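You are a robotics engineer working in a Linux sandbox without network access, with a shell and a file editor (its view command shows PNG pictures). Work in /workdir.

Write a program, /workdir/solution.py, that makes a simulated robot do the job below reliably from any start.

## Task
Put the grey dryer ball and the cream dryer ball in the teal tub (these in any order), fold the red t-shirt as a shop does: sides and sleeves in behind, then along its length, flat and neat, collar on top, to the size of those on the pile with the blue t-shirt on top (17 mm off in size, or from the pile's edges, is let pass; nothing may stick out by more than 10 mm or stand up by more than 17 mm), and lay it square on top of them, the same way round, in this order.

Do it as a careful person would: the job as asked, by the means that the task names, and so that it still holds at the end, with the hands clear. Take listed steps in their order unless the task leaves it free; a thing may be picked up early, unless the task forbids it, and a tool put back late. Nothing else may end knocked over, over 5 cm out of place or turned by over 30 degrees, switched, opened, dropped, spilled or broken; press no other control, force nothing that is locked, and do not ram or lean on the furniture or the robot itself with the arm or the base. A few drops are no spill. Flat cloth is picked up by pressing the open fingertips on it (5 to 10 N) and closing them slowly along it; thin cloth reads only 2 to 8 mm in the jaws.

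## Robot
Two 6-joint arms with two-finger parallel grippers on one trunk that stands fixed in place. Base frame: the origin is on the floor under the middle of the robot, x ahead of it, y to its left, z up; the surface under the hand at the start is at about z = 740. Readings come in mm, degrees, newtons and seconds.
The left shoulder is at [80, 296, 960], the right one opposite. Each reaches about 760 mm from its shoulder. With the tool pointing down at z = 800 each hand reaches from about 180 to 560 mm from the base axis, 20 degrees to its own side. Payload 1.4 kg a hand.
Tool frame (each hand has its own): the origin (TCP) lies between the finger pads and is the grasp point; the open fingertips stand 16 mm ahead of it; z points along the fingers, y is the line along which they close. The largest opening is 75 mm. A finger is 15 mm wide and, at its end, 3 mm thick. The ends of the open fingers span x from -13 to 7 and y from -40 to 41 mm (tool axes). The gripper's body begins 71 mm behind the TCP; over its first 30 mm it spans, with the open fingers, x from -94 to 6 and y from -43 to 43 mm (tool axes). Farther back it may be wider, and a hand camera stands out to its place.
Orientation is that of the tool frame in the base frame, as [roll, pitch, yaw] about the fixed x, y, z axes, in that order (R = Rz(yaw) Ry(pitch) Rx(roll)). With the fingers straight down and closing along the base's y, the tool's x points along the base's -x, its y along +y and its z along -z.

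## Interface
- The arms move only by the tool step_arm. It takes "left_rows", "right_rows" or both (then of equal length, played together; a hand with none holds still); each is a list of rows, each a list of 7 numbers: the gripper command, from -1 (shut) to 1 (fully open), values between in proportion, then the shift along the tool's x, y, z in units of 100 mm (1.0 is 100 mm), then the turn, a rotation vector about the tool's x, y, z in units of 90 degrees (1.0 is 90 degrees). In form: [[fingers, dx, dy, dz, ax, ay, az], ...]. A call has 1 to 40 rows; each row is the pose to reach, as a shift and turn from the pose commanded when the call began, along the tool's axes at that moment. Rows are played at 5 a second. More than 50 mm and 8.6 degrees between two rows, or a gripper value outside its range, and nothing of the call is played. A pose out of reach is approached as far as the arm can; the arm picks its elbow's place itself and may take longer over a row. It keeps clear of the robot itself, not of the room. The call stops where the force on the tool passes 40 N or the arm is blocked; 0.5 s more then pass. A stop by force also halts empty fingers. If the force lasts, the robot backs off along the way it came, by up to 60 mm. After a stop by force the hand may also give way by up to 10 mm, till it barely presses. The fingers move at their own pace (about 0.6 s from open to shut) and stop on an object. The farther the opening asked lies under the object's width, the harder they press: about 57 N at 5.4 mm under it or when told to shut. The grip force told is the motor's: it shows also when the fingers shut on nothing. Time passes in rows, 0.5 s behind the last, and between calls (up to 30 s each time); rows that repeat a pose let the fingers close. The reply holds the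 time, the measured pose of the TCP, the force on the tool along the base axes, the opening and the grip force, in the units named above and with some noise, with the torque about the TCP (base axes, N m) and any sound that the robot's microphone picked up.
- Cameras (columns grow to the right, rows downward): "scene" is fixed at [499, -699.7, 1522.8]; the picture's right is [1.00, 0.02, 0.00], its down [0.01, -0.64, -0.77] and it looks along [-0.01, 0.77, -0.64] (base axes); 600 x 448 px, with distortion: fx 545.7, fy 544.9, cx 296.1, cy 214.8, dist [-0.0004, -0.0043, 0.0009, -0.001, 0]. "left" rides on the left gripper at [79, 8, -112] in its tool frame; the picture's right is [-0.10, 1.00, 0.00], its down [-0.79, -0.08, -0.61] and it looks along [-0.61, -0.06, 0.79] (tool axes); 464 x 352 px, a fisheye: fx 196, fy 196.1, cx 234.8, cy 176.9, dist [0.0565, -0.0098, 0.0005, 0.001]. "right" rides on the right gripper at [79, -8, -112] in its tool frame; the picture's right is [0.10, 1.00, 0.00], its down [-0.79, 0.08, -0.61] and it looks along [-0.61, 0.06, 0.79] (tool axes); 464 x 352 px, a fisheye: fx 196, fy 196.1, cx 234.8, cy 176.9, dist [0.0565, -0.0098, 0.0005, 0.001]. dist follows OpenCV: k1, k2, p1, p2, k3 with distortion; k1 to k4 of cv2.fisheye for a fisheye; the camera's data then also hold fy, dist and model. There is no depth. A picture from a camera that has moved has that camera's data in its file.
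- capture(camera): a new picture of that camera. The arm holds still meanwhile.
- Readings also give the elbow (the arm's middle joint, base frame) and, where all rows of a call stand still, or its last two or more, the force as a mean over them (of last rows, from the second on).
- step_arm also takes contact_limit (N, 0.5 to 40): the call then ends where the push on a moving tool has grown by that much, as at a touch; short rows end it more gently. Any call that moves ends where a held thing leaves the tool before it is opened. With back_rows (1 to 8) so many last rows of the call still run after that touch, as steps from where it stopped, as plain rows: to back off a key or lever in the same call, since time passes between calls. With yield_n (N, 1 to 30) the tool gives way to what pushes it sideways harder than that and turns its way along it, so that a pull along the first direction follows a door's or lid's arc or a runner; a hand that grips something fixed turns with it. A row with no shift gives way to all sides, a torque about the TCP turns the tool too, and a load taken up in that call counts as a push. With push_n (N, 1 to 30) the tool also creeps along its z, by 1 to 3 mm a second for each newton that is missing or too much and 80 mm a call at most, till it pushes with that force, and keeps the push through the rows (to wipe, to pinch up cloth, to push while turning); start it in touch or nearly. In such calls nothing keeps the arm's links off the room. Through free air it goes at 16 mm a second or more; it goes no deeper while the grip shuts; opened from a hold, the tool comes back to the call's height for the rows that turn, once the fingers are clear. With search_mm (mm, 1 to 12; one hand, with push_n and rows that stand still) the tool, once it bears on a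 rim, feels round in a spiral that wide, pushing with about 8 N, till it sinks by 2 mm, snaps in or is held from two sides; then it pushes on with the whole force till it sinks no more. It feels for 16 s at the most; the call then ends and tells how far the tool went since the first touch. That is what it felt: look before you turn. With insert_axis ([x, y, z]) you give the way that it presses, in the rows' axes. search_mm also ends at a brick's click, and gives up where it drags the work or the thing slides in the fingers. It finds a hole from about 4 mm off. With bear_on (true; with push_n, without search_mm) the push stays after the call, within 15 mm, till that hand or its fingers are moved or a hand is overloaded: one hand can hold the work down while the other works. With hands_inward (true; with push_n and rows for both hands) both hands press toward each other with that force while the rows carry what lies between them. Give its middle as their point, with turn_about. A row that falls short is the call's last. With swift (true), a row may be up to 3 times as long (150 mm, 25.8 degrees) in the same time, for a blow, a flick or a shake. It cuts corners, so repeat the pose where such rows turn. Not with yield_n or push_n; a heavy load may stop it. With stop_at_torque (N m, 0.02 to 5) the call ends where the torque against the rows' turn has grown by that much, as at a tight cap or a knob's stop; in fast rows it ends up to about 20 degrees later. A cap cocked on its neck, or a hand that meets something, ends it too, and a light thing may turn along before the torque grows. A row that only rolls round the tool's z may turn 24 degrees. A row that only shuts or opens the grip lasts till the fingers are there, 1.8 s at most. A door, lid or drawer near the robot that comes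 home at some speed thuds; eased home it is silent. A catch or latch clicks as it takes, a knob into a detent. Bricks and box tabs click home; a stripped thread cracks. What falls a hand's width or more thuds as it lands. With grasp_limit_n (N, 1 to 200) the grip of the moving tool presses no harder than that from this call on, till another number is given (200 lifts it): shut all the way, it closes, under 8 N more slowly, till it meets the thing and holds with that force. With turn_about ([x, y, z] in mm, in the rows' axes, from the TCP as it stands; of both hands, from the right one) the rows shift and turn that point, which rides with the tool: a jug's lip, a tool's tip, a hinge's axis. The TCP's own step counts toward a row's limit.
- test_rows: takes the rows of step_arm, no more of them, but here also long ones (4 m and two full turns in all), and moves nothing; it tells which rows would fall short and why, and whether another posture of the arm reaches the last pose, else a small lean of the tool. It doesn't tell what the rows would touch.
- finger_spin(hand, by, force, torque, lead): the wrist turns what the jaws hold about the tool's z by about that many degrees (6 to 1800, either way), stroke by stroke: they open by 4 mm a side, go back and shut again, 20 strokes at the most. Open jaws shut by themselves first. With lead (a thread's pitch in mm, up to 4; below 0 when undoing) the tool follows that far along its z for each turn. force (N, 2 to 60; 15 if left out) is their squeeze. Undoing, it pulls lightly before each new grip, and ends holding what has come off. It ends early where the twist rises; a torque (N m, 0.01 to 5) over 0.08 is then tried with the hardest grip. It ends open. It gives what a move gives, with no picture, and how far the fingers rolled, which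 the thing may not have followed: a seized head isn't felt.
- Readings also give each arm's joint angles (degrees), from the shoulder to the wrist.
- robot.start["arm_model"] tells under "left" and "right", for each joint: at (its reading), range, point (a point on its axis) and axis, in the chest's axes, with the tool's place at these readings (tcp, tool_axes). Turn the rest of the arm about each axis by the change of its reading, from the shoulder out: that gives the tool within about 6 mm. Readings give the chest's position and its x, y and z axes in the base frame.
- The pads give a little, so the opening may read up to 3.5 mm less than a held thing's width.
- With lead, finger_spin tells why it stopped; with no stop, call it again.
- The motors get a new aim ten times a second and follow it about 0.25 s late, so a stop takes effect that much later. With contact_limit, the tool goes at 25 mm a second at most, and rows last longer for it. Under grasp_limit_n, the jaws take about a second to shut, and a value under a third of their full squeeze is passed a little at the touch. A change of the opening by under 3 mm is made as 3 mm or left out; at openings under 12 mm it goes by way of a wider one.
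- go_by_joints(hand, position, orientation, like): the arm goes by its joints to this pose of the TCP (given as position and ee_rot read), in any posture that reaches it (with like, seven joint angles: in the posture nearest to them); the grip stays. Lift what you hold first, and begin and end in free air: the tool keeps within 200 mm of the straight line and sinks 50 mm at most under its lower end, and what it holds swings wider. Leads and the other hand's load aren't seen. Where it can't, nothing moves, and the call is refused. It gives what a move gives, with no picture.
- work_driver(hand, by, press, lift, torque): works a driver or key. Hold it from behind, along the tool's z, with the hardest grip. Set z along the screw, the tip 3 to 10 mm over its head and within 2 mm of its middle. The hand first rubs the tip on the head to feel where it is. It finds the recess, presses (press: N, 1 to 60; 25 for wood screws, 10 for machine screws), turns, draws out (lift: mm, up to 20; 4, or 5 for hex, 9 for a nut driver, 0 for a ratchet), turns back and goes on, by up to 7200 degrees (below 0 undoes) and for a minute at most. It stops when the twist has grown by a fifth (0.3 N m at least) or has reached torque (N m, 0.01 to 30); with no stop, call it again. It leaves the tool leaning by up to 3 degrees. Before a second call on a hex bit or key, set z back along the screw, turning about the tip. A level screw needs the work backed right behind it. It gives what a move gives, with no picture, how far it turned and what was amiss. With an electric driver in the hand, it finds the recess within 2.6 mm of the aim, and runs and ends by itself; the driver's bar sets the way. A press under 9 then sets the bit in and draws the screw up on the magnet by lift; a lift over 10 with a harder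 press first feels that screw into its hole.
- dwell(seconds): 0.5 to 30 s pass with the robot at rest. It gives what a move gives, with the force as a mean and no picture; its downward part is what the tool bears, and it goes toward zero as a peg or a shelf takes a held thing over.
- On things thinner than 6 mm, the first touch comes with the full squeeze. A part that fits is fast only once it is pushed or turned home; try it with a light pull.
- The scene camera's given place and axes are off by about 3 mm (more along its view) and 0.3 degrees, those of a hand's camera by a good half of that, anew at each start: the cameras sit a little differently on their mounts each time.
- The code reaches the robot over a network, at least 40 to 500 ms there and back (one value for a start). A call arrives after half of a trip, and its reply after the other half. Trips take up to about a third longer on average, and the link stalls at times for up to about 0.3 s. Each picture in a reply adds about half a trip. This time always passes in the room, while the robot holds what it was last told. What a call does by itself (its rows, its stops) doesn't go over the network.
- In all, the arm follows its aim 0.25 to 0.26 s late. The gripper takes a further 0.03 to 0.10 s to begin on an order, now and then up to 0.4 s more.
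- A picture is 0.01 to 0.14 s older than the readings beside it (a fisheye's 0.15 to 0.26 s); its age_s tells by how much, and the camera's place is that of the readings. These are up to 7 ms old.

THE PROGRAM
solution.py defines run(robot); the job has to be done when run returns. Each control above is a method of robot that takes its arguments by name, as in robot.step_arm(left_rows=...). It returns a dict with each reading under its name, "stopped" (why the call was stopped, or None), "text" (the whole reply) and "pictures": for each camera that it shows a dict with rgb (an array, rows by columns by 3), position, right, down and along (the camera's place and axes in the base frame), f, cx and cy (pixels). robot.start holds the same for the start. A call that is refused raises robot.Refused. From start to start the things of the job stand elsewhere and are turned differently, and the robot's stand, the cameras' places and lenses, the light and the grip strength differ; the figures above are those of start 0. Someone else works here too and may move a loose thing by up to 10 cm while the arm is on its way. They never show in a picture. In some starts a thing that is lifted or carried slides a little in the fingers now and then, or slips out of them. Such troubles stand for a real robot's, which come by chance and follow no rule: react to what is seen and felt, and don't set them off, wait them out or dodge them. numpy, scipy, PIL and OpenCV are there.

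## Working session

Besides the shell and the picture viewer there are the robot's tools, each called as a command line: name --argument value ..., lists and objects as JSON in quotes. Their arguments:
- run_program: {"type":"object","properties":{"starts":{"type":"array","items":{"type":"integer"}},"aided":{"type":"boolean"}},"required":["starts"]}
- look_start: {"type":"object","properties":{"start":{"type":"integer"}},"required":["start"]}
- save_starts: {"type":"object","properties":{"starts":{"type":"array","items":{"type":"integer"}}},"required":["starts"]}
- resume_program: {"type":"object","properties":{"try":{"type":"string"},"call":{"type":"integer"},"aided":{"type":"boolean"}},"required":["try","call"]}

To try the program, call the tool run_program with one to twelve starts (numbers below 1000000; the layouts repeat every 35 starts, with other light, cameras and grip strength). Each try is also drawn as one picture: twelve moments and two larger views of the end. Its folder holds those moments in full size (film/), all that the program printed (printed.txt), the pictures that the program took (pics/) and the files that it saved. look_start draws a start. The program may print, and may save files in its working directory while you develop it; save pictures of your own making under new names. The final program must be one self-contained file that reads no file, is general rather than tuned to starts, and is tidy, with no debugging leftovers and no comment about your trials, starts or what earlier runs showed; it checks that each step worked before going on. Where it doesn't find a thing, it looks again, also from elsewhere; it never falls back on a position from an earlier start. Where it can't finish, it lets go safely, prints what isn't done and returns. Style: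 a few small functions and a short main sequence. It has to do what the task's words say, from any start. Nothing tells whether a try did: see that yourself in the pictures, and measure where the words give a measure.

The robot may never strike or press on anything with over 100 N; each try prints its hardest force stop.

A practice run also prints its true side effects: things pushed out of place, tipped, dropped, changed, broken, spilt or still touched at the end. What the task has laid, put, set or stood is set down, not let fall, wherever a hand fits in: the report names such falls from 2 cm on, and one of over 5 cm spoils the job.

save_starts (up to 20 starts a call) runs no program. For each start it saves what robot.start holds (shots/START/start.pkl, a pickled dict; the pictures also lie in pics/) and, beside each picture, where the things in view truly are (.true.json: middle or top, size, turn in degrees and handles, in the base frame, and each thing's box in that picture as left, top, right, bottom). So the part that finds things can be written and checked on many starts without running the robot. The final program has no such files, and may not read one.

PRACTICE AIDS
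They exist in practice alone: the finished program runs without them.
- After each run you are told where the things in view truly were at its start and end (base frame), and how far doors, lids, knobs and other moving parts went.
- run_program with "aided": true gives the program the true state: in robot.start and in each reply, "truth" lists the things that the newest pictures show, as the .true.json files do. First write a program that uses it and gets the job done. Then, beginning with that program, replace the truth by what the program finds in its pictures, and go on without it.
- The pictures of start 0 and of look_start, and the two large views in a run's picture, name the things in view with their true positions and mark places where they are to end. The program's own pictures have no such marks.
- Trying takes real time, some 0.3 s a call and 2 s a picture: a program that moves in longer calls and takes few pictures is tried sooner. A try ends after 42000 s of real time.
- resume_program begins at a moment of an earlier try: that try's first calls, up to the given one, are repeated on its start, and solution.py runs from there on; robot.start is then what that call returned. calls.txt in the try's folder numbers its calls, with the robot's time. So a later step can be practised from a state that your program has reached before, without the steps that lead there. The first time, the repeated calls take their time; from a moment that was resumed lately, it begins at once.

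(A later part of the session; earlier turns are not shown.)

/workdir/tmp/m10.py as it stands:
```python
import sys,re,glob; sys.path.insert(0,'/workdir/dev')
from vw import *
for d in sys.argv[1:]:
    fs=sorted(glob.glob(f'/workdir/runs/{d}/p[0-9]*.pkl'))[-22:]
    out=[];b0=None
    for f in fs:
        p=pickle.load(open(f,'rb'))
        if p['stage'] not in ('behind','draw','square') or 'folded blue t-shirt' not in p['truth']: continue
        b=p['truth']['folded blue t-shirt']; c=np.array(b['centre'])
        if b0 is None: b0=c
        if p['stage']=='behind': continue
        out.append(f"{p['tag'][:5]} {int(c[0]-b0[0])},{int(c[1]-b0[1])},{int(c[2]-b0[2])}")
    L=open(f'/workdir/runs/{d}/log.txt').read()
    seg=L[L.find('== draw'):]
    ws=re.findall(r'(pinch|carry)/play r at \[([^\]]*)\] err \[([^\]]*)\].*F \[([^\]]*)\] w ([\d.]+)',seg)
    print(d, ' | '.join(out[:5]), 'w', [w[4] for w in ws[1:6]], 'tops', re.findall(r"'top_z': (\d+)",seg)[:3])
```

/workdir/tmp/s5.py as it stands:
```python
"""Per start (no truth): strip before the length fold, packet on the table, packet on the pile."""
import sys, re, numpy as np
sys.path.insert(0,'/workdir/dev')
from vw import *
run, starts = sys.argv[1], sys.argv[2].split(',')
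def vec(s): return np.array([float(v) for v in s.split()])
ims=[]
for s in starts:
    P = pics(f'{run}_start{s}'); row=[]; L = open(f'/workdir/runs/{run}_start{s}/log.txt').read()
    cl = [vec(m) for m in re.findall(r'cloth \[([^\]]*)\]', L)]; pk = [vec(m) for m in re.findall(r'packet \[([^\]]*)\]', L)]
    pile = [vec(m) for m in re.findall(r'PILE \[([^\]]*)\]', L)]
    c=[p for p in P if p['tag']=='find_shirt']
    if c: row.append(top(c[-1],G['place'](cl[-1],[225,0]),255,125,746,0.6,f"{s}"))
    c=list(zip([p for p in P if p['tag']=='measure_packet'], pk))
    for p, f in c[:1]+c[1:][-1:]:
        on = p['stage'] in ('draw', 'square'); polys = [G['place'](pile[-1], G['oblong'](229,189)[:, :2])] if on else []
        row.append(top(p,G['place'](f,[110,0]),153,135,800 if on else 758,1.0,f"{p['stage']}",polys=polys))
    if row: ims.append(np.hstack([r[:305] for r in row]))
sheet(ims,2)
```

run_program --starts '[430,434,427,425,432,435,437,441,446,447,450,454]' --aided true

```text
start 430: the program ran to its end; ended at 440 s after 200 calls; force stops 0; side effects: none; picture: runs/026_start430/film.png
truly, at the start (base frame, mm): grey dryer ball middle [291.0, 190.0, 764.0], turned -70.0 degrees; teal tub top [470.0, 330.0, 744.0], turned -90.0 degrees; cream dryer ball middle [651.0, -343.0, 764.0], turned -11.0 degrees; red t-shirt middle [456.0, -20.0, 742.0], its own corners (two of the hem, then the upper outer ends) [[224.0, -187.0, 742.0], [225.0, 146.0, 742.0], [571.0, 232.0, 743.0], [571.0, -273.0, 743.0]], the middle of its top edge [659.0, -20.0, 742.0], 100% lying open; folded blue t-shirt middle [335.0, -366.0, 771.0], turned -86.0 degrees; folded yellow t-shirt middle [336.0, -360.0, 750.0], turned -88.0 degrees; teal tub middle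 [470.0, 330.0, 762.0], turned -90.0 degrees
truly, at the end (base frame, mm): grey dryer ball middle [517.0, 330.0, 768.0], turned -46.0 degrees; teal tub top [470.0, 330.0, 744.0], turned -90.0 degrees; cream dryer ball middle [429.0, 336.0, 769.0], turned 112.0 degrees; red t-shirt middle [336.0, -365.0, 793.0], its own corners (two of the hem, then the upper outer ends) [[411.0, -345.0, 791.0], [411.0, -386.0, 790.0], [380.0, -307.0, 795.0], [371.0, -401.0, 790.0]], the middle of its top edge [455.0, -363.0, 777.0], 27% lying open; folded blue t-shirt middle [336.0, -365.0, 771.0], turned -86.0 degrees; folded yellow t-shirt middle [336.0, -360.0, 750.0], turned -88.0 degrees; teal tub middle [470.0, 330.0, 762.0], turned -90.0 degrees

start 434: the program ran to its end; ended at 504 s after 189 calls; force stops 0; side effects: none; picture: runs/026_start434/film.png
truly, at the start (base frame, mm): grey dryer ball middle [385.0, 136.0, 764.0], turned -58.0 degrees; teal tub top [520.0, 230.0, 744.0], turned -90.0 degrees; cream dryer ball middle [658.0, -459.0, 764.0], turned -160.0 degrees; red t-shirt middle [506.0, -120.0, 742.0], its own corners (two of the hem, then the upper outer ends) [[274.0, -287.0, 742.0], [275.0, 46.0, 742.0], [621.0, 132.0, 743.0], [621.0, -373.0, 743.0]], the middle of its top edge [709.0, -120.0, 742.0], 100% lying open; folded blue t-shirt middle [391.0, -489.0, 771.0], turned -83.0 degrees; folded yellow t-shirt middle [391.0, -482.0, 750.0], turned -85.0 degrees; teal tub middle [520.0, 230.0, 762.0], turned -90.0 degrees
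truly, at the end (base frame, mm): grey dryer ball middle [560.0, 230.0, 768.0], turned -31.0 degrees; teal tub top [519.0, 230.0, 744.0], turned -90.0 degrees; cream dryer ball middle [472.0, 233.0, 769.0], turned -47.0 degrees; red t-shirt middle [394.0, -485.0, 793.0], its own corners (two of the hem, then the upper outer ends) [[457.0, -456.0, 791.0], [461.0, -493.0, 791.0], [441.0, -440.0, 795.0], [433.0, -483.0, 786.0]], the middle of its top edge [510.0, -483.0, 770.0], 30% lying open; folded blue t-shirt middle [391.0, -489.0, 771.0], turned -83.0 degrees; folded yellow t-shirt middle [391.0, -482.0, 750.0], turned -85.0 degrees; teal tub middle [519.0, 230.0, 762.0], turned -90.0 degrees

start 427: the program ran to its end; ended at 432 s after 198 calls; force stops 0; side effects: none; picture: runs/026_start427/film.png
truly, at the start (base frame, mm): grey dryer ball middle [384.0, 302.0, 764.0], turned -61.0 degrees; teal tub top [470.0, 430.0, 744.0], turned -90.0 degrees; cream dryer ball middle [579.0, -287.0, 764.0], turned 124.0 degrees; red t-shirt middle [456.0, 80.0, 742.0], its own corners (two of the hem, then the upper outer ends) [[224.0, -87.0, 742.0], [225.0, 246.0, 742.0], [571.0, 332.0, 743.0], [571.0, -173.0, 743.0]], the middle of its top edge [659.0, 80.0, 742.0], 100% lying open; folded blue t-shirt middle [334.0, -280.0, 771.0], turned -91.0 degrees; folded yellow t-shirt middle [333.0, -278.0, 750.0], turned -93.0 degrees; teal tub middle [470.0, 430.0, 762.0], turned -90.0 degrees
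truly, at the end (base frame, mm): grey dryer ball middle [519.0, 427.0, 768.0], turned -61.0 degrees; teal tub top [470.0, 430.0, 744.0], turned -90.0 degrees; cream dryer ball middle [425.0, 431.0, 768.0], turned -157.0 degrees; red t-shirt middle [331.0, -278.0, 792.0], its own corners (two of the hem, then the upper outer ends) [[394.0, -258.0, 790.0], [388.0, -296.0, 789.0], [390.0, -241.0, 792.0], [388.0, -327.0, 797.0]], the middle of its top edge [456.0, -281.0, 777.0], 29% lying open; folded blue t-shirt middle [335.0, -280.0, 771.0], turned -91.0 degrees; folded yellow t-shirt middle [333.0, -278.0, 750.0], turned -93.0 degrees; teal tub middle [470.0, 430.0, 762.0], turned -90.0 degrees

start 425: the program ran to its end; ended at 449 s after 185 calls; force stops 0; side effects: none; picture: runs/026_start425/film.png
truly, at the start (base frame, mm): grey dryer ball middle [385.0, 298.0, 764.0], turned -102.0 degrees; teal tub top [420.0, 430.0, 744.0], turned -90.0 degrees; cream dryer ball middle [494.0, -268.0, 764.0], turned -87.0 degrees; red t-shirt middle [406.0, 80.0, 742.0], its own corners (two of the hem, then the upper outer ends) [[174.0, -87.0, 742.0], [175.0, 246.0, 742.0], [521.0, 332.0, 743.0], [521.0, -173.0, 743.0]], the middle of its top edge [609.0, 80.0, 742.0], 100% lying open; folded blue t-shirt middle [287.0, -266.0, 771.0], turned -87.0 degrees; folded yellow t-shirt middle [287.0, -261.0, 750.0], turned -89.0 degrees; teal tub middle [420.0, 430.0, 762.0], turned -90.0 degrees
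truly, at the end (base frame, mm): grey dryer ball middle [471.0, 429.0, 768.0], turned -103.0 degrees; cream dryer ball middle [372.0, 431.0, 768.0], turned -13.0 degrees; red t-shirt middle [276.0, -261.0, 793.0], its own corners (two of the hem, then the upper outer ends) [[341.0, -225.0, 790.0], [347.0, -264.0, 791.0], [279.0, -279.0, 791.0], [327.0, -301.0, 801.0]], the middle of its top edge [396.0, -259.0, 783.0], 29% lying open; teal tub middle [421.0, 430.0, 762.0], turned -90.0 degrees; folded blue t-shirt middle [287.0, -265.0, 771.0], turned -87.0 degrees; folded yellow t-shirt middle [287.0, -261.0, 750.0], turned -89.0 degrees

start 432: the program ran to its end; ended at 475 s after 194 calls; force stops 0; side effects: none; picture: runs/026_start432/film.png
truly, at the start (base frame, mm): grey dryer ball middle [476.0, 268.0, 764.0], turned -104.0 degrees; teal tub top [520.0, 380.0, 744.0], turned -90.0 degrees; cream dryer ball middle [676.0, -262.0, 764.0], turned -1.0 degrees; red t-shirt middle [506.0, 30.0, 742.0], its own corners (two of the hem, then the upper outer ends) [[274.0, -137.0, 742.0], [275.0, 196.0, 742.0], [621.0, 282.0, 743.0], [621.0, -223.0, 743.0]], the middle of its top edge [709.0, 30.0, 742.0], 100% lying open; folded blue t-shirt middle [381.0, -299.0, 771.0], turned -88.0 degrees; folded yellow t-shirt middle [379.0, -295.0, 750.0], turned -91.0 degrees; teal tub middle [520.0, 380.0, 762.0], turned -90.0 degrees
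truly, at the end (base frame, mm): grey dryer ball middle [473.0, 382.0, 768.0], turned -50.0 degrees; teal tub top [520.0, 380.0, 744.0], turned -90.0 degrees; cream dryer ball middle [556.0, 400.0, 769.0], turned 9.0 degrees; red t-shirt middle [372.0, -297.0, 792.0], its own corners (two of the hem, then the upper outer ends) [[434.0, -276.0, 789.0], [434.0, -314.0, 789.0], [433.0, -263.0, 792.0], [425.0, -347.0, 799.0]], the middle of its top edge [500.0, -297.0, 781.0], 30% lying open; folded blue t-shirt middle [381.0, -298.0, 771.0], turned -88.0 degrees; folded yellow t-shirt middle [379.0, -295.0, 750.0], turned -91.0 degrees; teal tub middle [520.0, 380.0, 762.0], turned -90.0 degrees

start 435: the program ran to its end; ended at 466 s after 187 calls; force stops 0; side effects: none; picture: runs/026_start435/film.png
truly, at the start (base frame, mm): grey dryer ball middle [343.0, 161.0, 764.0], turned -110.0 degrees; teal tub top [520.0, 280.0, 744.0], turned -90.0 degrees; cream dryer ball middle [685.0, -429.0, 764.0], turned 177.0 degrees; red t-shirt middle [506.0, -70.0, 742.0], its own corners (two of the hem, then the upper outer ends) [[274.0, -237.0, 742.0], [275.0, 96.0, 742.0], [621.0, 182.0, 743.0], [621.0, -323.0, 743.0]], the middle of its top edge [709.0, -70.0, 742.0], 100% lying open; folded blue t-shirt middle [390.0, -438.0, 771.0], turned -85.0 degrees; folded yellow t-shirt middle [391.0, -431.0, 750.0], turned -87.0 degrees; teal tub middle [520.0, 280.0, 762.0], turned -90.0 degrees
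truly, at the end (base frame, mm): grey dryer ball middle [564.0, 279.0, 768.0], turned -85.0 degrees; teal tub top [520.0, 280.0, 744.0], turned -90.0 degrees; cream dryer ball middle [470.0, 281.0, 769.0], turned -80.0 degrees; red t-shirt middle [392.0, -433.0, 792.0], its own corners (two of the hem, then the upper outer ends) [[454.0, -402.0, 790.0], [461.0, -443.0, 790.0], [445.0, -383.0, 798.0], [453.0, -471.0, 792.0]], the middle of its top edge [509.0, -430.0, 772.0], 29% lying open; folded blue t-shirt middle [390.0, -438.0, 771.0], turned -85.0 degrees; folded yellow t-shirt middle [391.0, -431.0, 750.0], turned -87.0 degrees; teal tub middle [520.0, 280.0, 762.0], turned -90.0 degrees

start 437: the program ran to its end; ended at 429 s after 198 calls; force stops 0; side effects: none; picture: runs/026_start437/film.png
truly, at the start (base frame, mm): grey dryer ball middle [296.0, 147.0, 764.0], turned -125.0 degrees; teal tub top [470.0, 280.0, 744.0], turned -90.0 degrees; cream dryer ball middle [619.0, -357.0, 764.0], turned -89.0 degrees; red t-shirt middle [456.0, -70.0, 742.0], its own corners (two of the hem, then the upper outer ends) [[224.0, -237.0, 742.0], [225.0, 96.0, 742.0], [571.0, 182.0, 743.0], [571.0, -323.0, 743.0]], the middle of its top edge [659.0, -70.0, 742.0], 100% lying open; folded blue t-shirt middle [336.0, -433.0, 771.0], turned -87.0 degrees; folded yellow t-shirt middle [335.0, -429.0, 750.0], turned -90.0 degrees; teal tub middle [470.0, 280.0, 762.0], turned -90.0 degrees
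truly, at the end (base frame, mm): grey dryer ball middle [516.0, 282.0, 768.0], turned -96.0 degrees; teal tub top [470.0, 280.0, 744.0], turned -90.0 degrees; cream dryer ball middle [421.0, 285.0, 769.0], turned -7.0 degrees; red t-shirt middle [333.0, -429.0, 792.0], its own corners (two of the hem, then the upper outer ends) [[392.0, -404.0, 790.0], [400.0, -441.0, 790.0], [387.0, -381.0, 797.0], [391.0, -466.0, 791.0]], the middle of its top edge [457.0, -433.0, 772.0], 30% lying open; folded blue t-shirt middle [336.0, -433.0, 771.0], turned -87.0 degrees; folded yellow t-shirt middle [335.0, -428.0, 750.0], turned -90.0 degrees; teal tub middle [470.0, 280.0, 762.0], turned -90.0 degrees

start 441: the program ran to its end; ended at 467 s after 193 calls; force stops 0; side effects: none; picture: runs/026_start441/film.png
truly, at the start (base frame, mm): grey dryer ball middle [367.0, 169.0, 764.0], turned -113.0 degrees; teal tub top [470.0, 280.0, 744.0], turned -90.0 degrees; cream dryer ball middle [394.0, -300.0, 764.0], turned -102.0 degrees; red t-shirt middle [456.0, -70.0, 742.0], its own corners (two of the hem, then the upper outer ends) [[224.0, -237.0, 742.0], [225.0, 96.0, 742.0], [571.0, 182.0, 743.0], [571.0, -323.0, 743.0]], the middle of its top edge [659.0, -70.0, 742.0], 100% lying open; teal tub middle [470.0, 280.0, 762.0], turned -90.0 degrees; folded blue t-shirt middle [327.0, -479.0, 771.0], turned -89.0 degrees; folded yellow t-shirt middle [326.0, -476.0, 750.0], turned -92.0 degrees
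truly, at the end (base frame, mm): grey dryer ball middle [517.0, 282.0, 768.0], turned -56.0 degrees; teal tub top [470.0, 280.0, 744.0], turned -90.0 degrees; cream dryer ball middle [420.0, 281.0, 769.0], turned -23.0 degrees; red t-shirt middle [321.0, -478.0, 793.0], its own corners (two of the hem, then the upper outer ends) [[388.0, -460.0, 790.0], [393.0, -499.0, 790.0], [375.0, -431.0, 797.0], [346.0, -504.0, 791.0]], the middle of its top edge [444.0, -489.0, 783.0], 29% lying open; folded blue t-shirt middle [328.0, -479.0, 771.0], turned -89.0 degrees; folded yellow t-shirt middle [326.0, -476.0, 750.0], turned -92.0 degrees; teal tub middle [470.0, 280.0, 762.0], turned -90.0 degrees

start 446: the program ran to its end; ended at 475 s after 222 calls; force stops 0; side effects: none; picture: runs/026_start446/film.png
truly, at the start (base frame, mm): grey dryer ball middle [372.0, 187.0, 764.0], turned -74.0 degrees; teal tub top [470.0, 330.0, 744.0], turned -90.0 degrees; cream dryer ball middle [403.0, -240.0, 764.0], turned -57.0 degrees; red t-shirt middle [456.0, -20.0, 742.0], its own corners (two of the hem, then the upper outer ends) [[224.0, -187.0, 742.0], [225.0, 146.0, 742.0], [571.0, 232.0, 743.0], [571.0, -273.0, 743.0]], the middle of its top edge [659.0, -20.0, 742.0], 100% lying open; teal tub middle [470.0, 330.0, 762.0], turned -90.0 degrees; folded blue t-shirt middle [336.0, -424.0, 771.0], turned -90.0 degrees; folded yellow t-shirt middle [334.0, -422.0, 750.0], turned -93.0 degrees
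truly, at the end (base frame, mm): grey dryer ball middle [519.0, 329.0, 768.0], turned -55.0 degrees; teal tub top [470.0, 330.0, 744.0], turned -90.0 degrees; cream dryer ball middle [420.0, 330.0, 769.0], turned 12.0 degrees; red t-shirt middle [332.0, -424.0, 791.0], its own corners (two of the hem, then the upper outer ends) [[373.0, -408.0, 790.0], [369.0, -449.0, 790.0], [394.0, -377.0, 793.0], [384.0, -461.0, 784.0]], the middle of its top edge [448.0, -435.0, 750.0], 29% lying open; folded blue t-shirt middle [324.0, -426.0, 771.0], turned -90.0 degrees; folded yellow t-shirt middle [331.0, -423.0, 750.0], turned -93.0 degrees; teal tub middle [470.0, 330.0, 762.0], turned -90.0 degrees

start 447: the program ran to its end; ended at 481 s after 186 calls; force stops 0; side effects: none; picture: runs/026_start447/film.png
truly, at the start (base frame, mm): grey dryer ball middle [372.0, 171.0, 764.0], turned -69.0 degrees; teal tub top [470.0, 280.0, 744.0], turned -90.0 degrees; cream dryer ball middle [623.0, -522.0, 764.0], turned 90.0 degrees; red t-shirt middle [456.0, -70.0, 742.0], its own corners (two of the hem, then the upper outer ends) [[224.0, -237.0, 742.0], [225.0, 96.0, 742.0], [571.0, 182.0, 743.0], [571.0, -323.0, 743.0]], the middle of its top edge [659.0, -70.0, 742.0], 100% lying open; folded blue t-shirt middle [333.0, -407.0, 771.0], turned -90.0 degrees; folded yellow t-shirt middle [331.0, -404.0, 750.0], turned -92.0 degrees; teal tub middle [470.0, 280.0, 762.0], turned -90.0 degrees
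truly, at the end (base frame, mm): grey dryer ball middle [504.0, 280.0, 768.0], turned -73.0 degrees; cream dryer ball middle [418.0, 286.0, 769.0], turned 166.0 degrees; red t-shirt middle [456.0, -16.0, 749.0], its own corners (two of the hem, then the upper outer ends) [[655.0, 10.0, 753.0], [658.0, -37.0, 753.0], [391.0, 3.0, 762.0], [473.0, -39.0, 753.0]], the middle of its top edge [297.0, -19.0, 742.0], 45% lying open; folded blue t-shirt middle [333.0, -407.0, 771.0], turned -90.0 degrees; folded yellow t-shirt middle [331.0, -404.0, 750.0], turned -92.0 degrees; teal tub middle [469.0, 280.0, 762.0], turned -90.0 degrees
Stopped because the shirt's shoulders keep slipping. Not done: the shirt folded along its length; the shirt square on the pile.

start 450: the program ran to its end; ended at 532 s after 247 calls; force stops 0; side effects: none; picture: runs/026_start450/film.png
truly, at the start (base frame, mm): grey dryer ball middle [345.0, 143.0, 764.0], turned -103.0 degrees; teal tub top [470.0, 280.0, 744.0], turned -90.0 degrees; cream dryer ball middle [627.0, -351.0, 764.0], turned -172.0 degrees; red t-shirt middle [456.0, -70.0, 742.0], its own corners (two of the hem, then the upper outer ends) [[224.0, -237.0, 742.0], [225.0, 96.0, 742.0], [571.0, 182.0, 743.0], [571.0, -323.0, 743.0]], the middle of its top edge [659.0, -70.0, 742.0], 100% lying open; folded blue t-shirt middle [335.0, -468.0, 771.0], turned -88.0 degrees; folded yellow t-shirt middle [334.0, -464.0, 750.0], turned -90.0 degrees; teal tub middle [470.0, 280.0, 762.0], turned -90.0 degrees
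truly, at the end (base frame, mm): grey dryer ball middle [517.0, 280.0, 768.0], turned -77.0 degrees; cream dryer ball middle [425.0, 284.0, 769.0], turned -59.0 degrees; red t-shirt middle [334.0, -468.0, 792.0], its own corners (two of the hem, then the upper outer ends) [[393.0, -387.0, 792.0], [383.0, -566.0, 760.0], [363.0, -569.0, 747.0], [327.0, -454.0, 790.0]], the middle of its top edge [461.0, -434.0, 778.0], 31% lying open; folded blue t-shirt middle [335.0, -468.0, 771.0], turned -88.0 degrees; folded yellow t-shirt middle [334.0, -464.0, 750.0], turned -90.0 degrees; teal tub middle [470.0, 280.0, 762.0], turned -90.0 degrees

start 454: the program ran to its end; ended at 327 s after 158 calls; force stops 0; side effects: none; picture: runs/026_start454/film.png
truly, at the start (base frame, mm): grey dryer ball middle [381.0, 307.0, 764.0], turned -101.0 degrees; teal tub top [470.0, 430.0, 744.0], turned -90.0 degrees; cream dryer ball middle [596.0, -221.0, 764.0], turned -157.0 degrees; red t-shirt middle [456.0, 80.0, 742.0], its own corners (two of the hem, then the upper outer ends) [[224.0, -87.0, 742.0], [225.0, 246.0, 742.0], [571.0, 332.0, 743.0], [571.0, -173.0, 743.0]], the middle of its top edge [659.0, 80.0, 742.0], 100% lying open; folded blue t-shirt middle [340.0, -261.0, 771.0], turned -90.0 degrees; folded yellow t-shirt middle [338.0, -259.0, 750.0], turned -92.0 degrees; teal tub middle [470.0, 430.0, 762.0], turned -90.0 degrees
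truly, at the end (base frame, mm): grey dryer ball middle [513.0, 433.0, 768.0], turned -102.0 degrees; teal tub top [470.0, 430.0, 744.0], turned -90.0 degrees; cream dryer ball middle [425.0, 431.0, 768.0], turned -88.0 degrees; red t-shirt middle [418.0, -323.0, 766.0], its own corners (two of the hem, then the upper outer ends) [[234.0, -226.0, 783.0], [189.0, -416.0, 752.0], [487.0, -316.0, 746.0], [473.0, -331.0, 755.0]], the middle of its top edge [598.0, -326.0, 742.0], 51% lying open; folded blue t-shirt middle [340.0, -261.0, 771.0], turned -90.0 degrees; teal tub middle [470.0, 430.0, 762.0], turned -90.0 degrees; folded yellow t-shirt middle [338.0, -259.0, 750.0], turned -92.0 degrees
Stopped because the red t-shirt does not lie as it should. Not done: the shirt's sides folded in; the shirt folded along its length; the shirt square on the pile.
```

```bash
cd /workdir && cp -r src src_026 && python tmp/m10.py $(for s in 430 434 427 425 432 435 437 441 446 450; do echo 026_start$s; done); for s in 430 434 427 425 432 435 437 441 446 450; do echo "-- $s"; awk '/== draw/,0' runs/026_start$s/log.txt | grep "OFF\|packet \[\|nudge \[\|TROUBLE" | cut -c1-110; grep "TRUTH" runs/026_start$s/log.txt | tail -1 | cut -c1-200; done; python tmp/s5.py 026 430,434,427,425,432,435,437,441
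```

```text
026_start430 pinch 0,0,0 | draw_ 0,0,0 | draw_ 0,0,0 | measu 0,0,0 | squar 0,0,0 w ['8.0', '4.6', '4.6', '4.6', '4.6'] tops ['877', '894', '820']
026_start434 pinch 0,0,0 | draw_ 0,0,0 | draw_ 0,0,0 | measu 0,0,0 | measu 0,0,0 w ['3.2', '3.2', '3.2', '3.2', '3.2'] tops ['864', '884', '816']
026_start427 pinch 0,0,0 | draw_ 0,0,0 | draw_ 0,0,0 | measu 0,0,0 | squar 0,0,0 w ['5.8', '5.8', '5.8', '5.8', '5.8'] tops ['875', '895', '820']
026_start425 pinch 0,0,0 | draw_ 0,0,0 | draw_ 0,0,0 | measu 0,0,0 | squar 0,0,0 w ['3.5', '3.5', '3.5', '3.5', '3.5'] tops ['875', '893', '821']
026_start432 pinch 0,0,0 | draw_ 0,0,0 | draw_ 0,0,0 | measu 0,0,0 | squar 0,0,0 w ['6.1', '6.1', '5.8', '5.8', '5.8'] tops ['879', '897', '817']
026_start435 pinch 0,0,0 | draw_ 0,0,0 | draw_ 0,0,0 | measu 0,0,0 | squar 0,0,0 w ['3.7', '3.7', '3.7', '3.7', '3.7'] tops ['867', '881', '820']
026_start437 pinch 0,0,0 | draw_ 0,0,0 | draw_ 0,0,0 | measu 0,0,0 | squar 0,0,0 w ['4.3', '4.3', '4.3', '4.3', '4.3'] tops ['876', '894', '815']
026_start441 pinch 0,0,0 | draw_ 0,0,0 | draw_ 0,0,0 | measu 0,0,0 | squar 0,0,0 w ['4.7', '4.4', '4.4', '4.4', '4.4'] tops ['879', '896', '820']
026_start446 pinch 0,0,0 | draw_ 0,0,0 | sabot 0,0,0 | measu 0,0,0 | pinch 0,0,0 w ['8.7', '4.9', '35.7', '4.6', '4.6'] tops ['874', '827', '827']
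026_start450 pinch 0,0,0 | draw_ 0,0,0 | draw_ 0,0,0 | sabot 0,0,0 | measu 0,0,0 w ['3.4', '3.2', '3.2', '35.8', '7.6'] tops ['869', '888', '822']
-- 430
  packet [ 222.5 -376.6    1.9] [219.3 179.3] tips [ -2.1 226.4 -95.3  94.8]
  OFF [-3.5 -2.4 -3.5]
  nudge [ 264.3 -430.3  790. ] [0. 0. 0.] 0
  nudge [ 260.7 -320.3  790. ] [0. 0. 0.] 0
  packet [ 218.8 -378.1    2.1] [221.2 178.6] tips [ -1.9 228.1 -96.4  94.6]
  OFF [-7.3 -3.2 -3.3]
  nudge [ 343.7 -373.6  790. ] [11.   7.6  0. ] 3.3240952341181753
  packet [ 224.  -377.1    4. ] [219.1 177.1] tips [ -1.8 227.1 -95.2  93.7]
  OFF [-1.8  1.2 -1.3]
TRUTH end {'centre': [336.0, -365.0, 793.0], 'corners': [[234.0, -453.0, 796.0], [452.0, -447.0, 789.0], [442.0, -270.0, 793.0], [230.0, -294.0, 800.0]], 'top_z': 816.0, 'own_corners': [[411.0, -345.0
-- 434
  packet [ 282.4 -505.9    4.5] [214.6 176.5] tips [ -1.8 224.  -94.6  89.4]
  packet [ 282.5 -505.     6. ] [214.8 184.3] tips [ -1.6 222.8 -99.4  96.5]
  OFF [ 5.3  2.3 -1.9]
  nudge [ 328.  -555.5  790. ] [0. 0. 0.] 0
  nudge [ 316.5 -446.1  790. ] [0. 0. 0.] 0
  packet [ 278.5 -506.4    4.1] [216.7 176.7] tips [ -3.2 226.8 -94.5  91.3]
  packet [ 280.4 -504.7    6. ] [216.3 183.5] tips [ -3.2 223.6 -99.4  96.1]
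  OFF [ 3.3  3.  -1.9]
TRUTH end {'centre': [394.0, -485.0, 793.0], 'corners': [[298.0, -582.0, 790.0], [513.0, -576.0, 783.0], [498.0, -386.0, 784.0], [278.0, -417.0, 789.0]], 'top_z': 811.0, 'own_corners': [[457.0, -456.0
-- 427
  packet [ 211.4 -283.8   -2.3] [229.  183.1] tips [ -2.4 237.8 -95.6  95.7]
  OFF [-14.   -3.1  -2.8]
  nudge [ 249.1 -340.4  790. ] [0. 0. 0.] 0
  nudge [ 253.6 -230.5  790. ] [0. 0. 0.] 0
  packet [ 209.9 -285.1   -1.8] [229.9 181.8] tips [ -1.7 237.9 -96.3  96.1]
  OFF [-15.5  -3.3  -2.2]
  nudge [ 334.8 -289.   790. ] [20.3  5.3  0. ] 2.2080601014523893
  packet [ 217.8 -284.2   -0.5] [227.4 182.5] tips [ -2.3 235.5 -95.5  97. ]
  OFF [-7.5 -0.  -0.9]
TRUTH end {'centre': [331.0, -278.0, 792.0], 'corners': [[440.0, -368.0, 791.0], [452.0, -194.0, 786.0], [227.0, -195.0, 793.0], [222.0, -361.0, 788.0]], 'top_z': 814.0, 'own_corners': [[394.0, -258.0
-- 425
  packet [ 172.6 -269.7    3.9] [215.3 185.4] tips [ -4.3 223.4 -94.2  98.4]
  OFF [-4.7  3.1  0.1]
  nudge [ 216.2 -321.8  790. ] [0. 0. 0.] 0
  nudge [ 208.7 -212.1  790. ] [0. 0. 0.] 0
  packet [ 169.4 -269.4    3.6] [217.4 184.5] tips [ -3.  225.7 -93.9  98.2]
  OFF [-7.9  3.  -0.2]
TRUTH end {'centre': [276.0, -261.0, 793.0], 'corners': [[184.0, -349.0, 794.0], [400.0, -351.0, 789.0], [372.0, -170.0, 781.0], [166.0, -186.0, 806.0]], 'top_z': 817.0, 'own_corners': [[341.0, -225.0
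-- 432
  packet [ 263.1 -308.7    0.5] [223.8 183.9] tips [ -2.1 232.9 -96.4  95.3]
  OFF [-8.5 -2.6 -2.4]
  nudge [ 303.6 -363.3  790. ] [0. 0. 0.] 0
  nudge [ 302.6 -253.3  790. ] [0. 0. 0.] 0
  packet [ 260.1 -308.4    0.3] [226.  182.7] tips [ -2.4 234.6 -96.   95.5]
  OFF [-11.5  -2.6  -2.6]
  nudge [ 385.1 -307.7  790. ] [16.1  5.4  0. ] 2.6068438301054755
  packet [ 265.  -307.1    0.9] [226.8 182.2] tips [ -2.2 236.1 -98.   96.1]
  OFF [-6.5 -0.4 -2. ]
TRUTH end {'centre': [372.0, -297.0, 792.0], 'corners': [[264.0, -379.0, 790.0], [483.0, -400.0, 783.0], [491.0, -209.0, 787.0], [272.0, -215.0, 798.0]], 'top_z': 817.0, 'own_corners': [[434.0, -276.0
-- 435
  packet [ 285.5 -446.6    3.7] [215.  180.5] tips [ -3.3 224.5 -94.3 100.2]
  OFF [ 3.   1.7 -2.8]
  nudge [ 328.9 -498.9  790. ] [0. 0. 0.] 0
  nudge [ 321.9 -389.2  790. ] [0. 0. 0.] 0
  packet [ 282.7 -447.5    3.9] [216.4 182.1] tips [ -3.3 225.8 -96.2  98.1]
  OFF [ 0.1  1.5 -2.7]
TRUTH end {'centre': [392.0, -433.0, 792.0], 'corners': [[292.0, -518.0, 794.0], [511.0, -522.0, 791.0], [493.0, -327.0, 787.0], [278.0, -357.0, 788.0]], 'top_z': 813.0, 'own_corners': [[454.0, -402.0
-- 437
  packet [ 219.5 -436.7    1.3] [225.4 187. ] tips [ -3.8 234.  -98.8  96.8]
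  OFF [-5.4  0.8 -2.3]
  nudge [ 260.7 -490.8  790. ] [0. 0. 0.] 0
  nudge [ 258.2 -380.8  790. ] [0. 0. 0.] 0
  packet [ 214.3 -438.4    1.1] [228.8 186.3] tips [ -3.  236.7 -98.6  96.9]
  OFF [-10.7  -0.9  -2.5]
  nudge [ 339.3 -436.1  790. ] [15.5  3.3  0. ] 2.524610603162813
  packet [ 220.5 -438.5    2.6] [222.6 186.3] tips [ -1.7 229.9 -98.7  97.7]
  OFF [-4.4  1.5 -1. ]
TRUTH end {'centre': [333.0, -429.0, 792.0], 'corners': [[232.0, -517.0, 790.0], [450.0, -527.0, 782.0], [443.0, -329.0, 777.0], [230.0, -346.0, 787.0]], 'top_z': 814.0, 'own_corners': [[392.0, -404.0
-- 441
  packet [ 214.2 -485.1   -1.1] [217.  186.1] tips [ -3.6 224.6 -97.9  96.9]
  OFF [-2.6 -0.9 -2.9]
  nudge [ 253.1 -540.9  790. ] [0. 0. 0.] 0
  nudge [ 255.3 -430.9  790. ] [0. 0. 0.] 0
  packet [ 209.  -486.3   -1. ] [219.6 185.8] tips [ -3.5 226.9 -99.1  96.9]
  OFF [-7.8 -1.7 -2.8]
  nudge [ 334.  -488.5  790. ] [12.4  4.4  0. ] 2.796718491227523
  packet [ 211.9 -484.4   -0.7] [220.9 183.9] tips [ -4.9 228.3 -97.3  95.5]
  OFF [-4.8  0.6 -2.5]
TRUTH end {'centre': [321.0, -478.0, 793.0], 'corners': [[219.0, -556.0, 785.0], [433.0, -578.0, 782.0], [429.0, -387.0, 779.0], [216.0, -399.0, 798.0]], 'top_z': 814.0, 'own_corners': [[388.0, -460.0
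-- 446
  packet [ 417.3 -429.7    4.8] [175.4 166.7] tips [ -8.3 187.4 -96.   86.9]
  OFF [193.    4.9   4. ]
  packet [ 209.2 -429.5   -1.2] [225.9 186.3] tips [ -4.8 233.1 -99.7  95.9]
  OFF [-14.8  -3.8  -2. ]
  nudge [ 248.  -485.3  790. ] [0. 0. 0.] 0
  nudge [ 250.4 -375.4  790. ] [0. 0. 0.] 0
  packet [ 204.8 -430.4   -1.2] [229.1 185.4] tips [  -3.1  236.3 -100.    95.8]
  OFF [-19.2  -4.5  -1.9]
  nudge [ 329.8 -433.   790. ] [23.9  6.6  0. ] 1.9200057687737058
  packet [ 210.  -427.1   -0.9] [221.7 183.3] tips [ -3.8 230.6 -99.4  95.1]
  OFF [-14.   -0.7  -1.6]
  nudge [ 335.  -429.1  790. ] [18.9  1.8  0. ] 1.6441176206078865
  packet [ 216.2 -425.5   -0.3] [220.1 182.2] tips [ -4.9 227.2 -98.   94.7]
  OFF [-7.7  2.  -1. ]
TRUTH end {'centre': [332.0, -424.0, 791.0], 'corners': [[221.0, -503.0, 790.0], [458.0, -512.0, 764.0], [455.0, -339.0, 763.0], [226.0, -339.0, 803.0]], 'top_z': 816.0, 'own_corners': [[373.0, -408.0
-- 450
  packet [ 304.2 -466.    -3.1] [195.2 191.2] tips [  -3.1  208.5 -111.1  101.4]
  OFF [77.6 -4.9 -6.7]
  packet [ 237.7 -468.7   -5.2] [223.4 188.3] tips [  -4.   244.7 -103.    98.5]
  OFF [10.5 -7.4 -8.8]
  nudge [ 272.6 -527.1  790. ] [0. 0. 0.] 0
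  nudge [ 282.5 -417.6  790. ] [0. 0. 0.] 0
  packet [ 233.3 -470.2   -5.1] [226.2 188.4] tips [  -2.4  248.  -102.2   98.3]
  OFF [ 6.1 -8.4 -8.8]
  nudge [ 357.8 -481.3  790. ] [-9.2 14.6  0. ] 8.757726862411744
  packet [ 232.6 -469.8   -4.9] [223.1 188.2] tips [  -2.3  244.2 -102.2   98.5]
  OFF [ 5.4 -7.7 -8.6]
  nudge [ 357.1 -480.5  790. ] [-8.4 13.8  0. ] 8.552399390207029
  packet [ 232.  -469.9   -4.4] [221.1 188.5] tips [  -2.9  240.3 -101.7   98.6]
  OFF [ 5.  -6.7 -8.1]
  nudge [ 356.6 -479.5  790. ] [-8.  12.7  0. ] 8.051188114249413
  packet [ 230.8 -469.2   -4.1] [218.8 189.8] tips [  -3.1  238.  -101.9  100.1]
  OFF [ 3.9 -5.5 -7.8]
TRUTH end {'centre': [334.0, -468.0, 792.0], 'corners': [[425.0, -561.0, 779.0], [473.0, -405.0, 785.0], [256.0, -373.0, 801.0], [221.0, -562.0, 785.0]], 'top_z': 822.0, 'own_corners': [[393.0, -387.0
/workdir/v/a.png (1228, 1384, 3)
```

View /workdir/v/a.png

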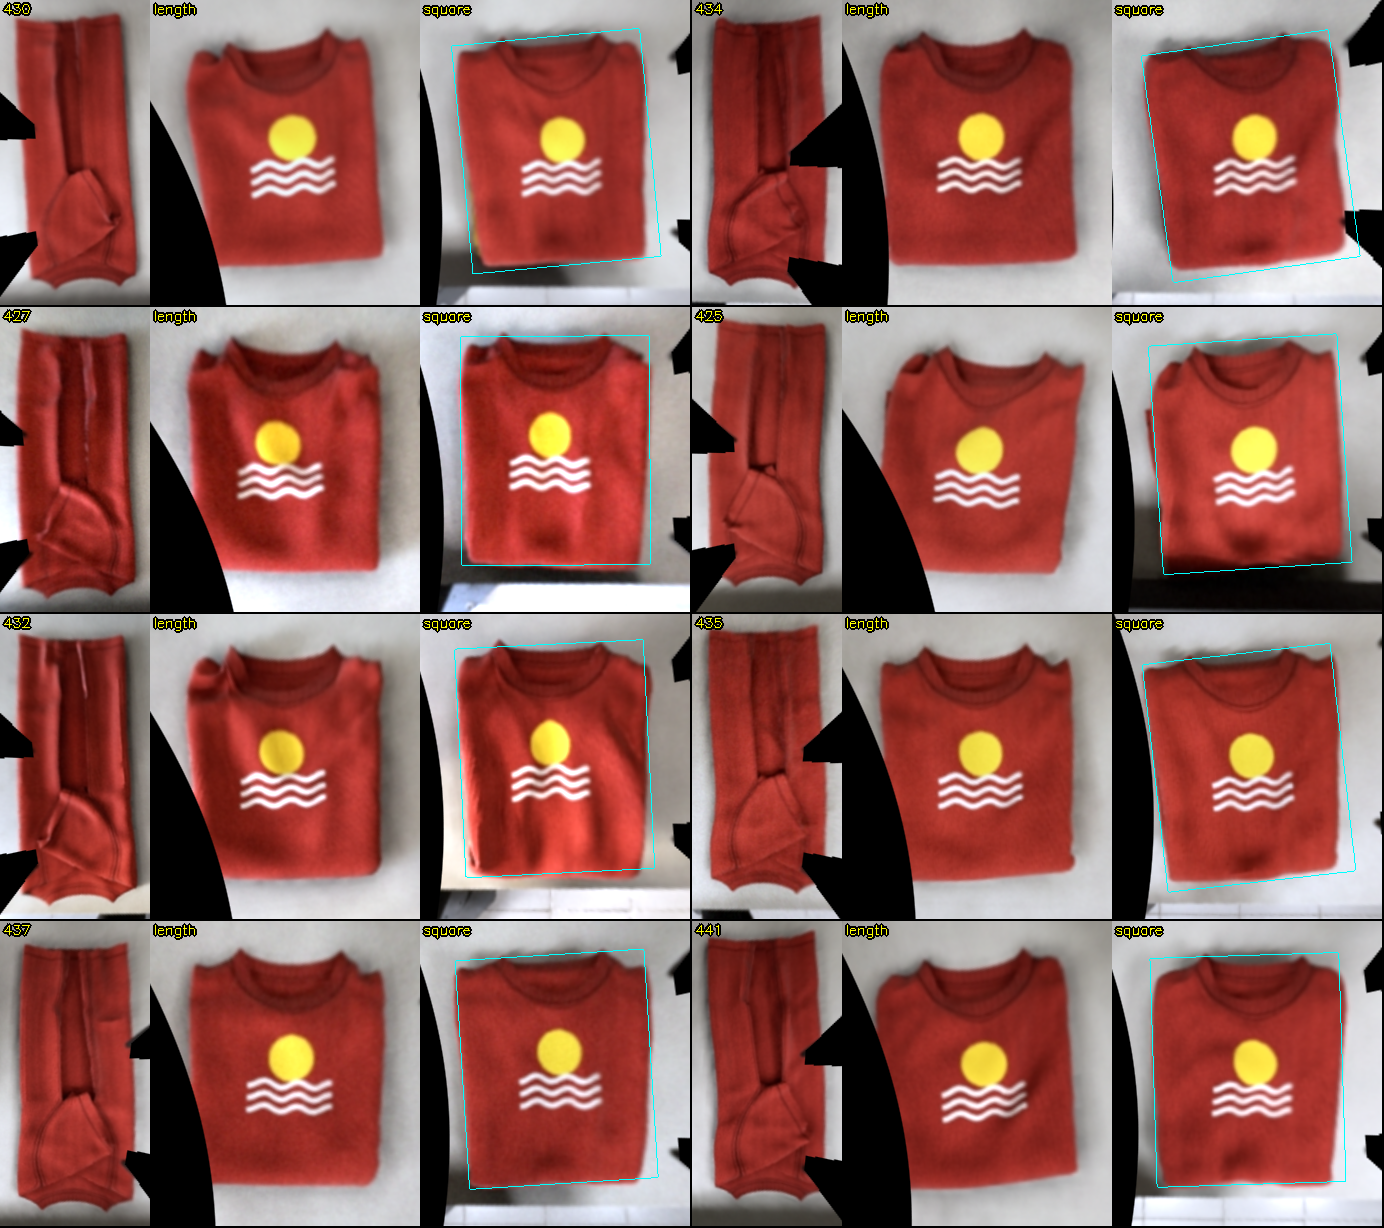

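```bash
cd /workdir && cat dev/vw.py; awk '/== length/,0' runs/026_start447/log.txt | grep -v "travel/play\|TRUTH" | cut -c1-200 | head -90
```

```text
"""Viewing of the pictures kept by a run."""
import sys, glob, pickle, re, numpy as np, cv2
sys.path.insert(0, '/workdir')
G = {}
for f in ('a_geo', 'b_see', 'c_arm', 'd_cal', 'e_ball', 'f_fold'): exec(open(f'/workdir/src/{f}.py').read(), G)
G['log'] = lambda *a: None
def pics(run):
    out = []
    for f in sorted(glob.glob(f'/workdir/runs/{run}/p[0-9]*.pkl')):
        p = pickle.load(open(f, 'rb')); p['n'] = int(f[-7:-4]); p['u8'] = p['rgb']; p['rgb'] = p['rgb'].astype(np.float32) / 160; out.append(p)
    return out
def pick(P, stage=None, tag=None, camera=None):
    return [p for p in P if (stage is None or p['stage'] == stage) and (tag is None or p['tag'] == tag) and (camera is None or p['camera'] == camera)]
def top(p, c, rx, ry, z, s=1.0, label='', marks=(), polys=()):
    xs = c[0] + rx - np.arange(int(2 * rx * s)) / s; ys = c[1] + ry - np.arange(int(2 * ry * s)) / s
    g = G['point'](np.stack(np.meshgrid(xs, ys, indexing='ij'), -1), z)
    im = np.clip(G['sample'](p, g) * 200, 0, 255).astype(np.uint8).copy()
    px = lambda m: (int(round((c[1] + ry - m[1]) * s)), int(round((c[0] + rx - m[0]) * s)))
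    for m in marks: cv2.circle(im, px(m), 2, (0, 255, 0), -1)
    for poly in polys: cv2.polylines(im, [np.array([px(m[:2]) for m in poly])], True, (0, 255, 255), 1)
    cv2.putText(im, label, (3, 13), 0, 0.45, (0, 0, 0), 3); cv2.putText(im, label, (3, 13), 0, 0.45, (255, 255, 0), 1)
    return im
def raw(p, label='', s=1.0, box=None):
    im = np.clip(p['rgb'] * 200, 0, 255).astype(np.uint8)
    if box: im = im[box[1]:box[3], box[0]:box[2]]
    im = cv2.resize(im, None, fx=s, fy=s, interpolation=cv2.INTER_CUBIC)
    cv2.putText(im, label, (3, 13), 0, 0.45, (0, 0, 0), 3); cv2.putText(im, label, (3, 13), 0, 0.45, (255, 255, 0), 1)
    return im
def sheet(ims, cols, name='/workdir/v/a.png'):
    h = max(i.shape[0] for i in ims); w = max(i.shape[1] for i in ims); rows = -(-len(ims) // cols)
    S = np.zeros((rows * (h + 2), cols * (w + 2), 3), np.uint8)
    for k, i in enumerate(ims): S[k // cols * (h + 2):, k % cols * (w + 2):][:i.shape[0], :i.shape[1]] = i
    cv2.imwrite(name, S[..., ::-1]); print(name, S.shape)
def shirt(p): return p['truth']['red t-shirt']
== length [328.1|2259]
  pic 47 left pinch length
  local left [15.8  3.2  0. ] 148 tilt [-1.2 -2.7 -0. ] True
  pic 48 right pinch length
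  local right [11.1 17.8  0. ] 128 tilt [ 1.4 -2.6 -0. ] True
[340.5|2334] pinch/play l at [265.4  63.  749.9] err [ 2.  -4.5  8.9] rot [-1.8 -0.5 -0.5] F [-1.4  3.6 12.7] w 29.8
[340.5|2334] pinch/play r at [266.5 -79.5 749.5] err [2.2 2.5 8.5] rot [ 0.8 -0.5 -0.2] F [-3.2 -4.7 15.9] w 29.8
[342.1|2410] pinch/play l at [287.5  49.6 750.8] err [ 8.5 -7.3  9.8] rot [-2.1 -1.4 -0.2] F [-4.3  3.1 12.4] w 2.3
[342.1|2410] pinch/play r at [288.3 -64.8 750.3] err [8.5 7.7 9.3] rot [ 1.9 -1.4 -0.1] F [-2.9 -3.1 12.6] w 2.3
  held {'left': array([407.6, -70.9]), 'right': array([407.1,  73.2])}
  hem [668.6   0.3 184.1] strip [673.1  -3.4 182. ] back 45.29888138585903
  slant left 40 36.0
  slant right 40 36.0
  SLIP roll_over left 11 of 25
[345.1|2536] sabotage/play l at [332.9  61.9 851.2] err [-2.8 -2.3  1.2] rot [-0.6  0.1 -1. ] F [-1.4 -1.2 -0.1] w 2.1
[345.1|2536] sabotage/play r at [343.2 -92.3 849.5] err [-0.2  3.3 -0.5] rot [ 0.7 -0.3  0.6] F [-5.9  0.5  0.1] w 2.3
[348.8|2661] sabotage/play l at [333.7  74.8 873.3] err [-1.8  1.5 -0.7] rot [-0.  0.  0.] F [-0.7 -0.8 -2. ] w 0.0
  pic 49 scene sabotage length
[353.2|2781] carry/play l at [217.4  62.  825. ] err [-0.4  2.  -0. ] rot [ 0.2 -0.5 -0.1] F [-2.   1.2 -2. ] w 23.9
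[353.2|2781] carry/play r at [ 222.7 -101.   824.3] err [-1.  -1.1 -0.7] rot [-0.1 -0.1  0.3] F [ 0.7 -1.  -3.6] w 24.1
  pic 50 right find_shirt length
  cloth [595.3   2.7 186.8] 860
[373.4|2923] slide/play r at [628.4 -61.5 811.9] err [ 0.7 -1.5 -3.1] rot [-0.6  0.  -0.3] F [10.   4.6 -2.3] w 75.0
[373.4|2923] slide/play l at [354.5  60.5 814.6] err [ 1.9  0.5 -0.4] rot [-0.1 -0.5  0.3] F [ 2.9 -2.7 -1.4] w 74.9
  pic 51 right find_shirt length
  cloth [669.9   3.4 183.4] 798
== length [381.7|2949]
  pic 52 left pinch length
  local left [0. 0. 0.] 0 tilt [-1.2 -2.8 -0. ] False
  pic 53 right find_shirt length
  cloth [668.1   3.3 183.4] 830
[421.4|3117] slide/play r at [593.6 -59.  811. ] err [-1.7  1.  -4. ] rot [-0.3  0.3  0.2] F [ 6.6  3.2 -1.9] w 74.7
[421.4|3117] slide/play l at [320.9  17.6 815. ] err [ 0.5 -0.6  0. ] rot [ 0.2 -0.4  0.3] F [ 2.4 -4.7 -1.8] w 74.7
  pic 54 right find_shirt length
  cloth [669.9   0.2 182.1] 784
== length [429.5|3144]
  pic 55 left pinch length
  local left [0. 0. 0.] 0 tilt [-1.2 -2.7  0. ] False
  pic 56 right find_shirt length
  cloth [668.6   0.7 182.4] 840
[467.6|3308] slide/play r at [577.7 -59.3 813.4] err [ 0.1  0.7 -1.6] rot [-0.1 -0.3  0.2] F [ 5.5  2.8 -0.7] w 75.0
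[467.6|3308] slide/play l at [302.8  32.5 814.3] err [ 0.2  0.8 -0.7] rot [ 0.2 -0.4  0.1] F [ 4.5 -3.1 -2.1] w 74.7
  pic 57 right find_shirt length
  cloth [670.7  -3.4 181.4] 808
TROUBLE the shirt's shoulders keep slipping
  pic 58 scene report length
```

```bash
cd /workdir && awk '/== side 1/,0' runs/026_start454/log.txt | grep -v "travel/play\|TRUTH" | cut -c1-200 | head -120
```

```text
== side 1 [184.2|592]
[200.9|691] slide/play r at [601.2 -60.7 812.8] err [ 2.4 -0.7 -2.2] rot [-0.1 -0.  -0.1] F [ 9.7  5.6 -0.8] w 74.9
[200.9|691] slide/play l at [323.1  52.8 816. ] err [-0.7 -1.3  1. ] rot [ 0.  -0.2  0. ] F [ 2.8 -3.8 -1.4] w 74.9
  pic 42 right find_shirt side 1
  cloth [233.   68.7   1.3] 1202
  pic 43 right pinch side 1
  local right [-1.6 -5.1  0. ] 178 tilt [4.  0.1 0. ] True
  pic 44 left pinch side 1
  local left [-0.9 -5.4  0. ] 98 tilt [4.  0.1 0. ] True
[221.5|771] pinch/play r at [ 571.9 -180.9  742.7] err [-2.1 -1.2  1.7] rot [-0.2  0.2  0. ] F [-7.8 -0.4  7.2] w 30.0
[221.5|771] pinch/play l at [253.5 -94.4 745.6] err [ 1.9 -0.6  4.6] rot [ 0.1 -0.5  0.1] F [0.1 1.5 7.2] w 30.0
[223.2|839] pinch/play r at [ 569.9 -159.3  743.3] err [-1.6  6.6  2.3] rot [1.4 0.5 0.3] F [-5.3 -3.1  5.9] w 2.0
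[223.2|839] pinch/play l at [253.3 -77.7 746.1] err [0.1 1.7 5.1] rot [ 0.7 -0.1 -0.7] F [ 1.8 -4.6  6.6] w 2.3
  held {'right': array([ 334.8, -237.1]), 'left': array([  17.8, -143.1])}
[229.1|1040] carry/play r at [563.5 122.8 804.4] err [ -5.   -0.2 -11.9] rot [-0.8  1.1  0.1] F [ 5.9  4.  -2.2] w 24.1
[229.1|1040] carry/play l at [280.5 219.1 876.8] err [-1.2 -1.4  1.1] rot [-0.2  0.1  0.1] F [-3.4 -1.7 -1.5] w 24.1
  pic 45 right find_shirt side 1
  cloth [228.1  67.    1.2] 1010
  stray (200, 480) 0 [92.8]
  stray (-30, 200) 0 [88.9]
== side 2 [235.4|1058]
[246.6|1151] slide/play r at [ 576.3 -115.1  811.2] err [-3.5 -1.1 -3.8] rot [-0.1  0.4  0.3] F [ 0.  -0.3 -1.7] w 74.6
[246.6|1151] slide/play l at [307.  -43.7 815.1] err [2.3 0.2 0.1] rot [ 0.2 -0.1  0.2] F [-0.8 -0.9 -1.4] w 74.9
  pic 46 right find_shirt side 2
  cloth [236.6 -72.    1.7] 1172
  pic 47 left pinch side 2
  local left [-0.5 -3.9  0. ] 162 tilt [-4.  -0.1  0. ] True
  pic 48 right pinch side 2
  local right [ 0.8 -2.5  0. ] 122 tilt [-4.  -0.1  0. ] True
[269.8|1214] pinch/play l at [565.3 187.5 743.7] err [-0.1  2.4  2.7] rot [0.3 0.1 0.1] F [3.3 0.5 7.1] w 30.4
[269.8|1214] pinch/play r at [249.6  85.1 747.1] err [0.9 1.7 6.1] rot [ 0.6 -0.2 -0. ] F [0.9 1.9 8. ] w 30.0
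[271.5|1260] pinch/play l at [565.6 170.9 743.9] err [-0.1 -1.6  2.9] rot [-1.   0.1  0.1] F [-6.   2.5  6.7] w 2.0
[271.5|1260] pinch/play r at [248.2  67.  748.1] err [-1.9 -3.1  7.1] rot [-0.8  0.8  0.3] F [1.9 5.3 6.7] w 2.0
  held {'left': array([336.9, 238.4]), 'right': array([ 17. , 144.2])}
  SLIP fold_over left 9 of 25
[274.2|1334] sabotage/play l at [572.5  42.7 864.1] err [ 0.6  3.7 -5.2] rot [1.1 0.8 0.5] F [ 7.  -2.4  0.7] w 2.0
[274.2|1334] sabotage/play r at [252.9  12.  794.1] err [ 2.2 -2.2 -4.7] rot [-0.9 -0.1 -0.3] F [ 3.   2.  -2.1] w 2.0
[277.4|1400] sabotage/play l at [564.5  45.6 889.3] err [-0.   1.2 -4. ] rot [0.3 0.8 0.2] F [ 1.2 -0.1 -1.7] w 0.0
  pic 49 scene sabotage side 2
  pic 50 left find_shirt side 2
  cloth [ 214.  -369.5    7.9] 156
  pic 51 scene views side 2
  shape red [ 234.3 -471.1   -0.8] 116
  pic 52 right views side 2
  shape red [ 158.6 -307.7   -0.8] 218
  pic 53 right views side 2
  shape red [ 337.5 -248.3  -20.9] 148
  pic 54 right views side 2
  shape red [ 189.9 -384.    12.4] 232
  pic 55 right views side 2
  shape red [ 184.  -390.4   13.1] 212
  pic 56 right views side 2
  shape red [ 294.  -371.4   14.6] 148
  pic 57 left views side 2
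  shape red [  59.2 -266.2  -24.1] 112
  pic 58 left views side 2
  shape red [ 482.1 -535.7   83.5] 84
  pic 59 left views side 2
  shape red [ 331.1 -245.2  -14.6] 56
  pic 60 left views side 2
  shape red [480.    0.    1.7] 0
  pic 61 left views side 2
  shape red [ 198.3 -362.8    6.3] 220
TROUBLE the red t-shirt does not lie as it should
  pic 62 scene report side 2
```

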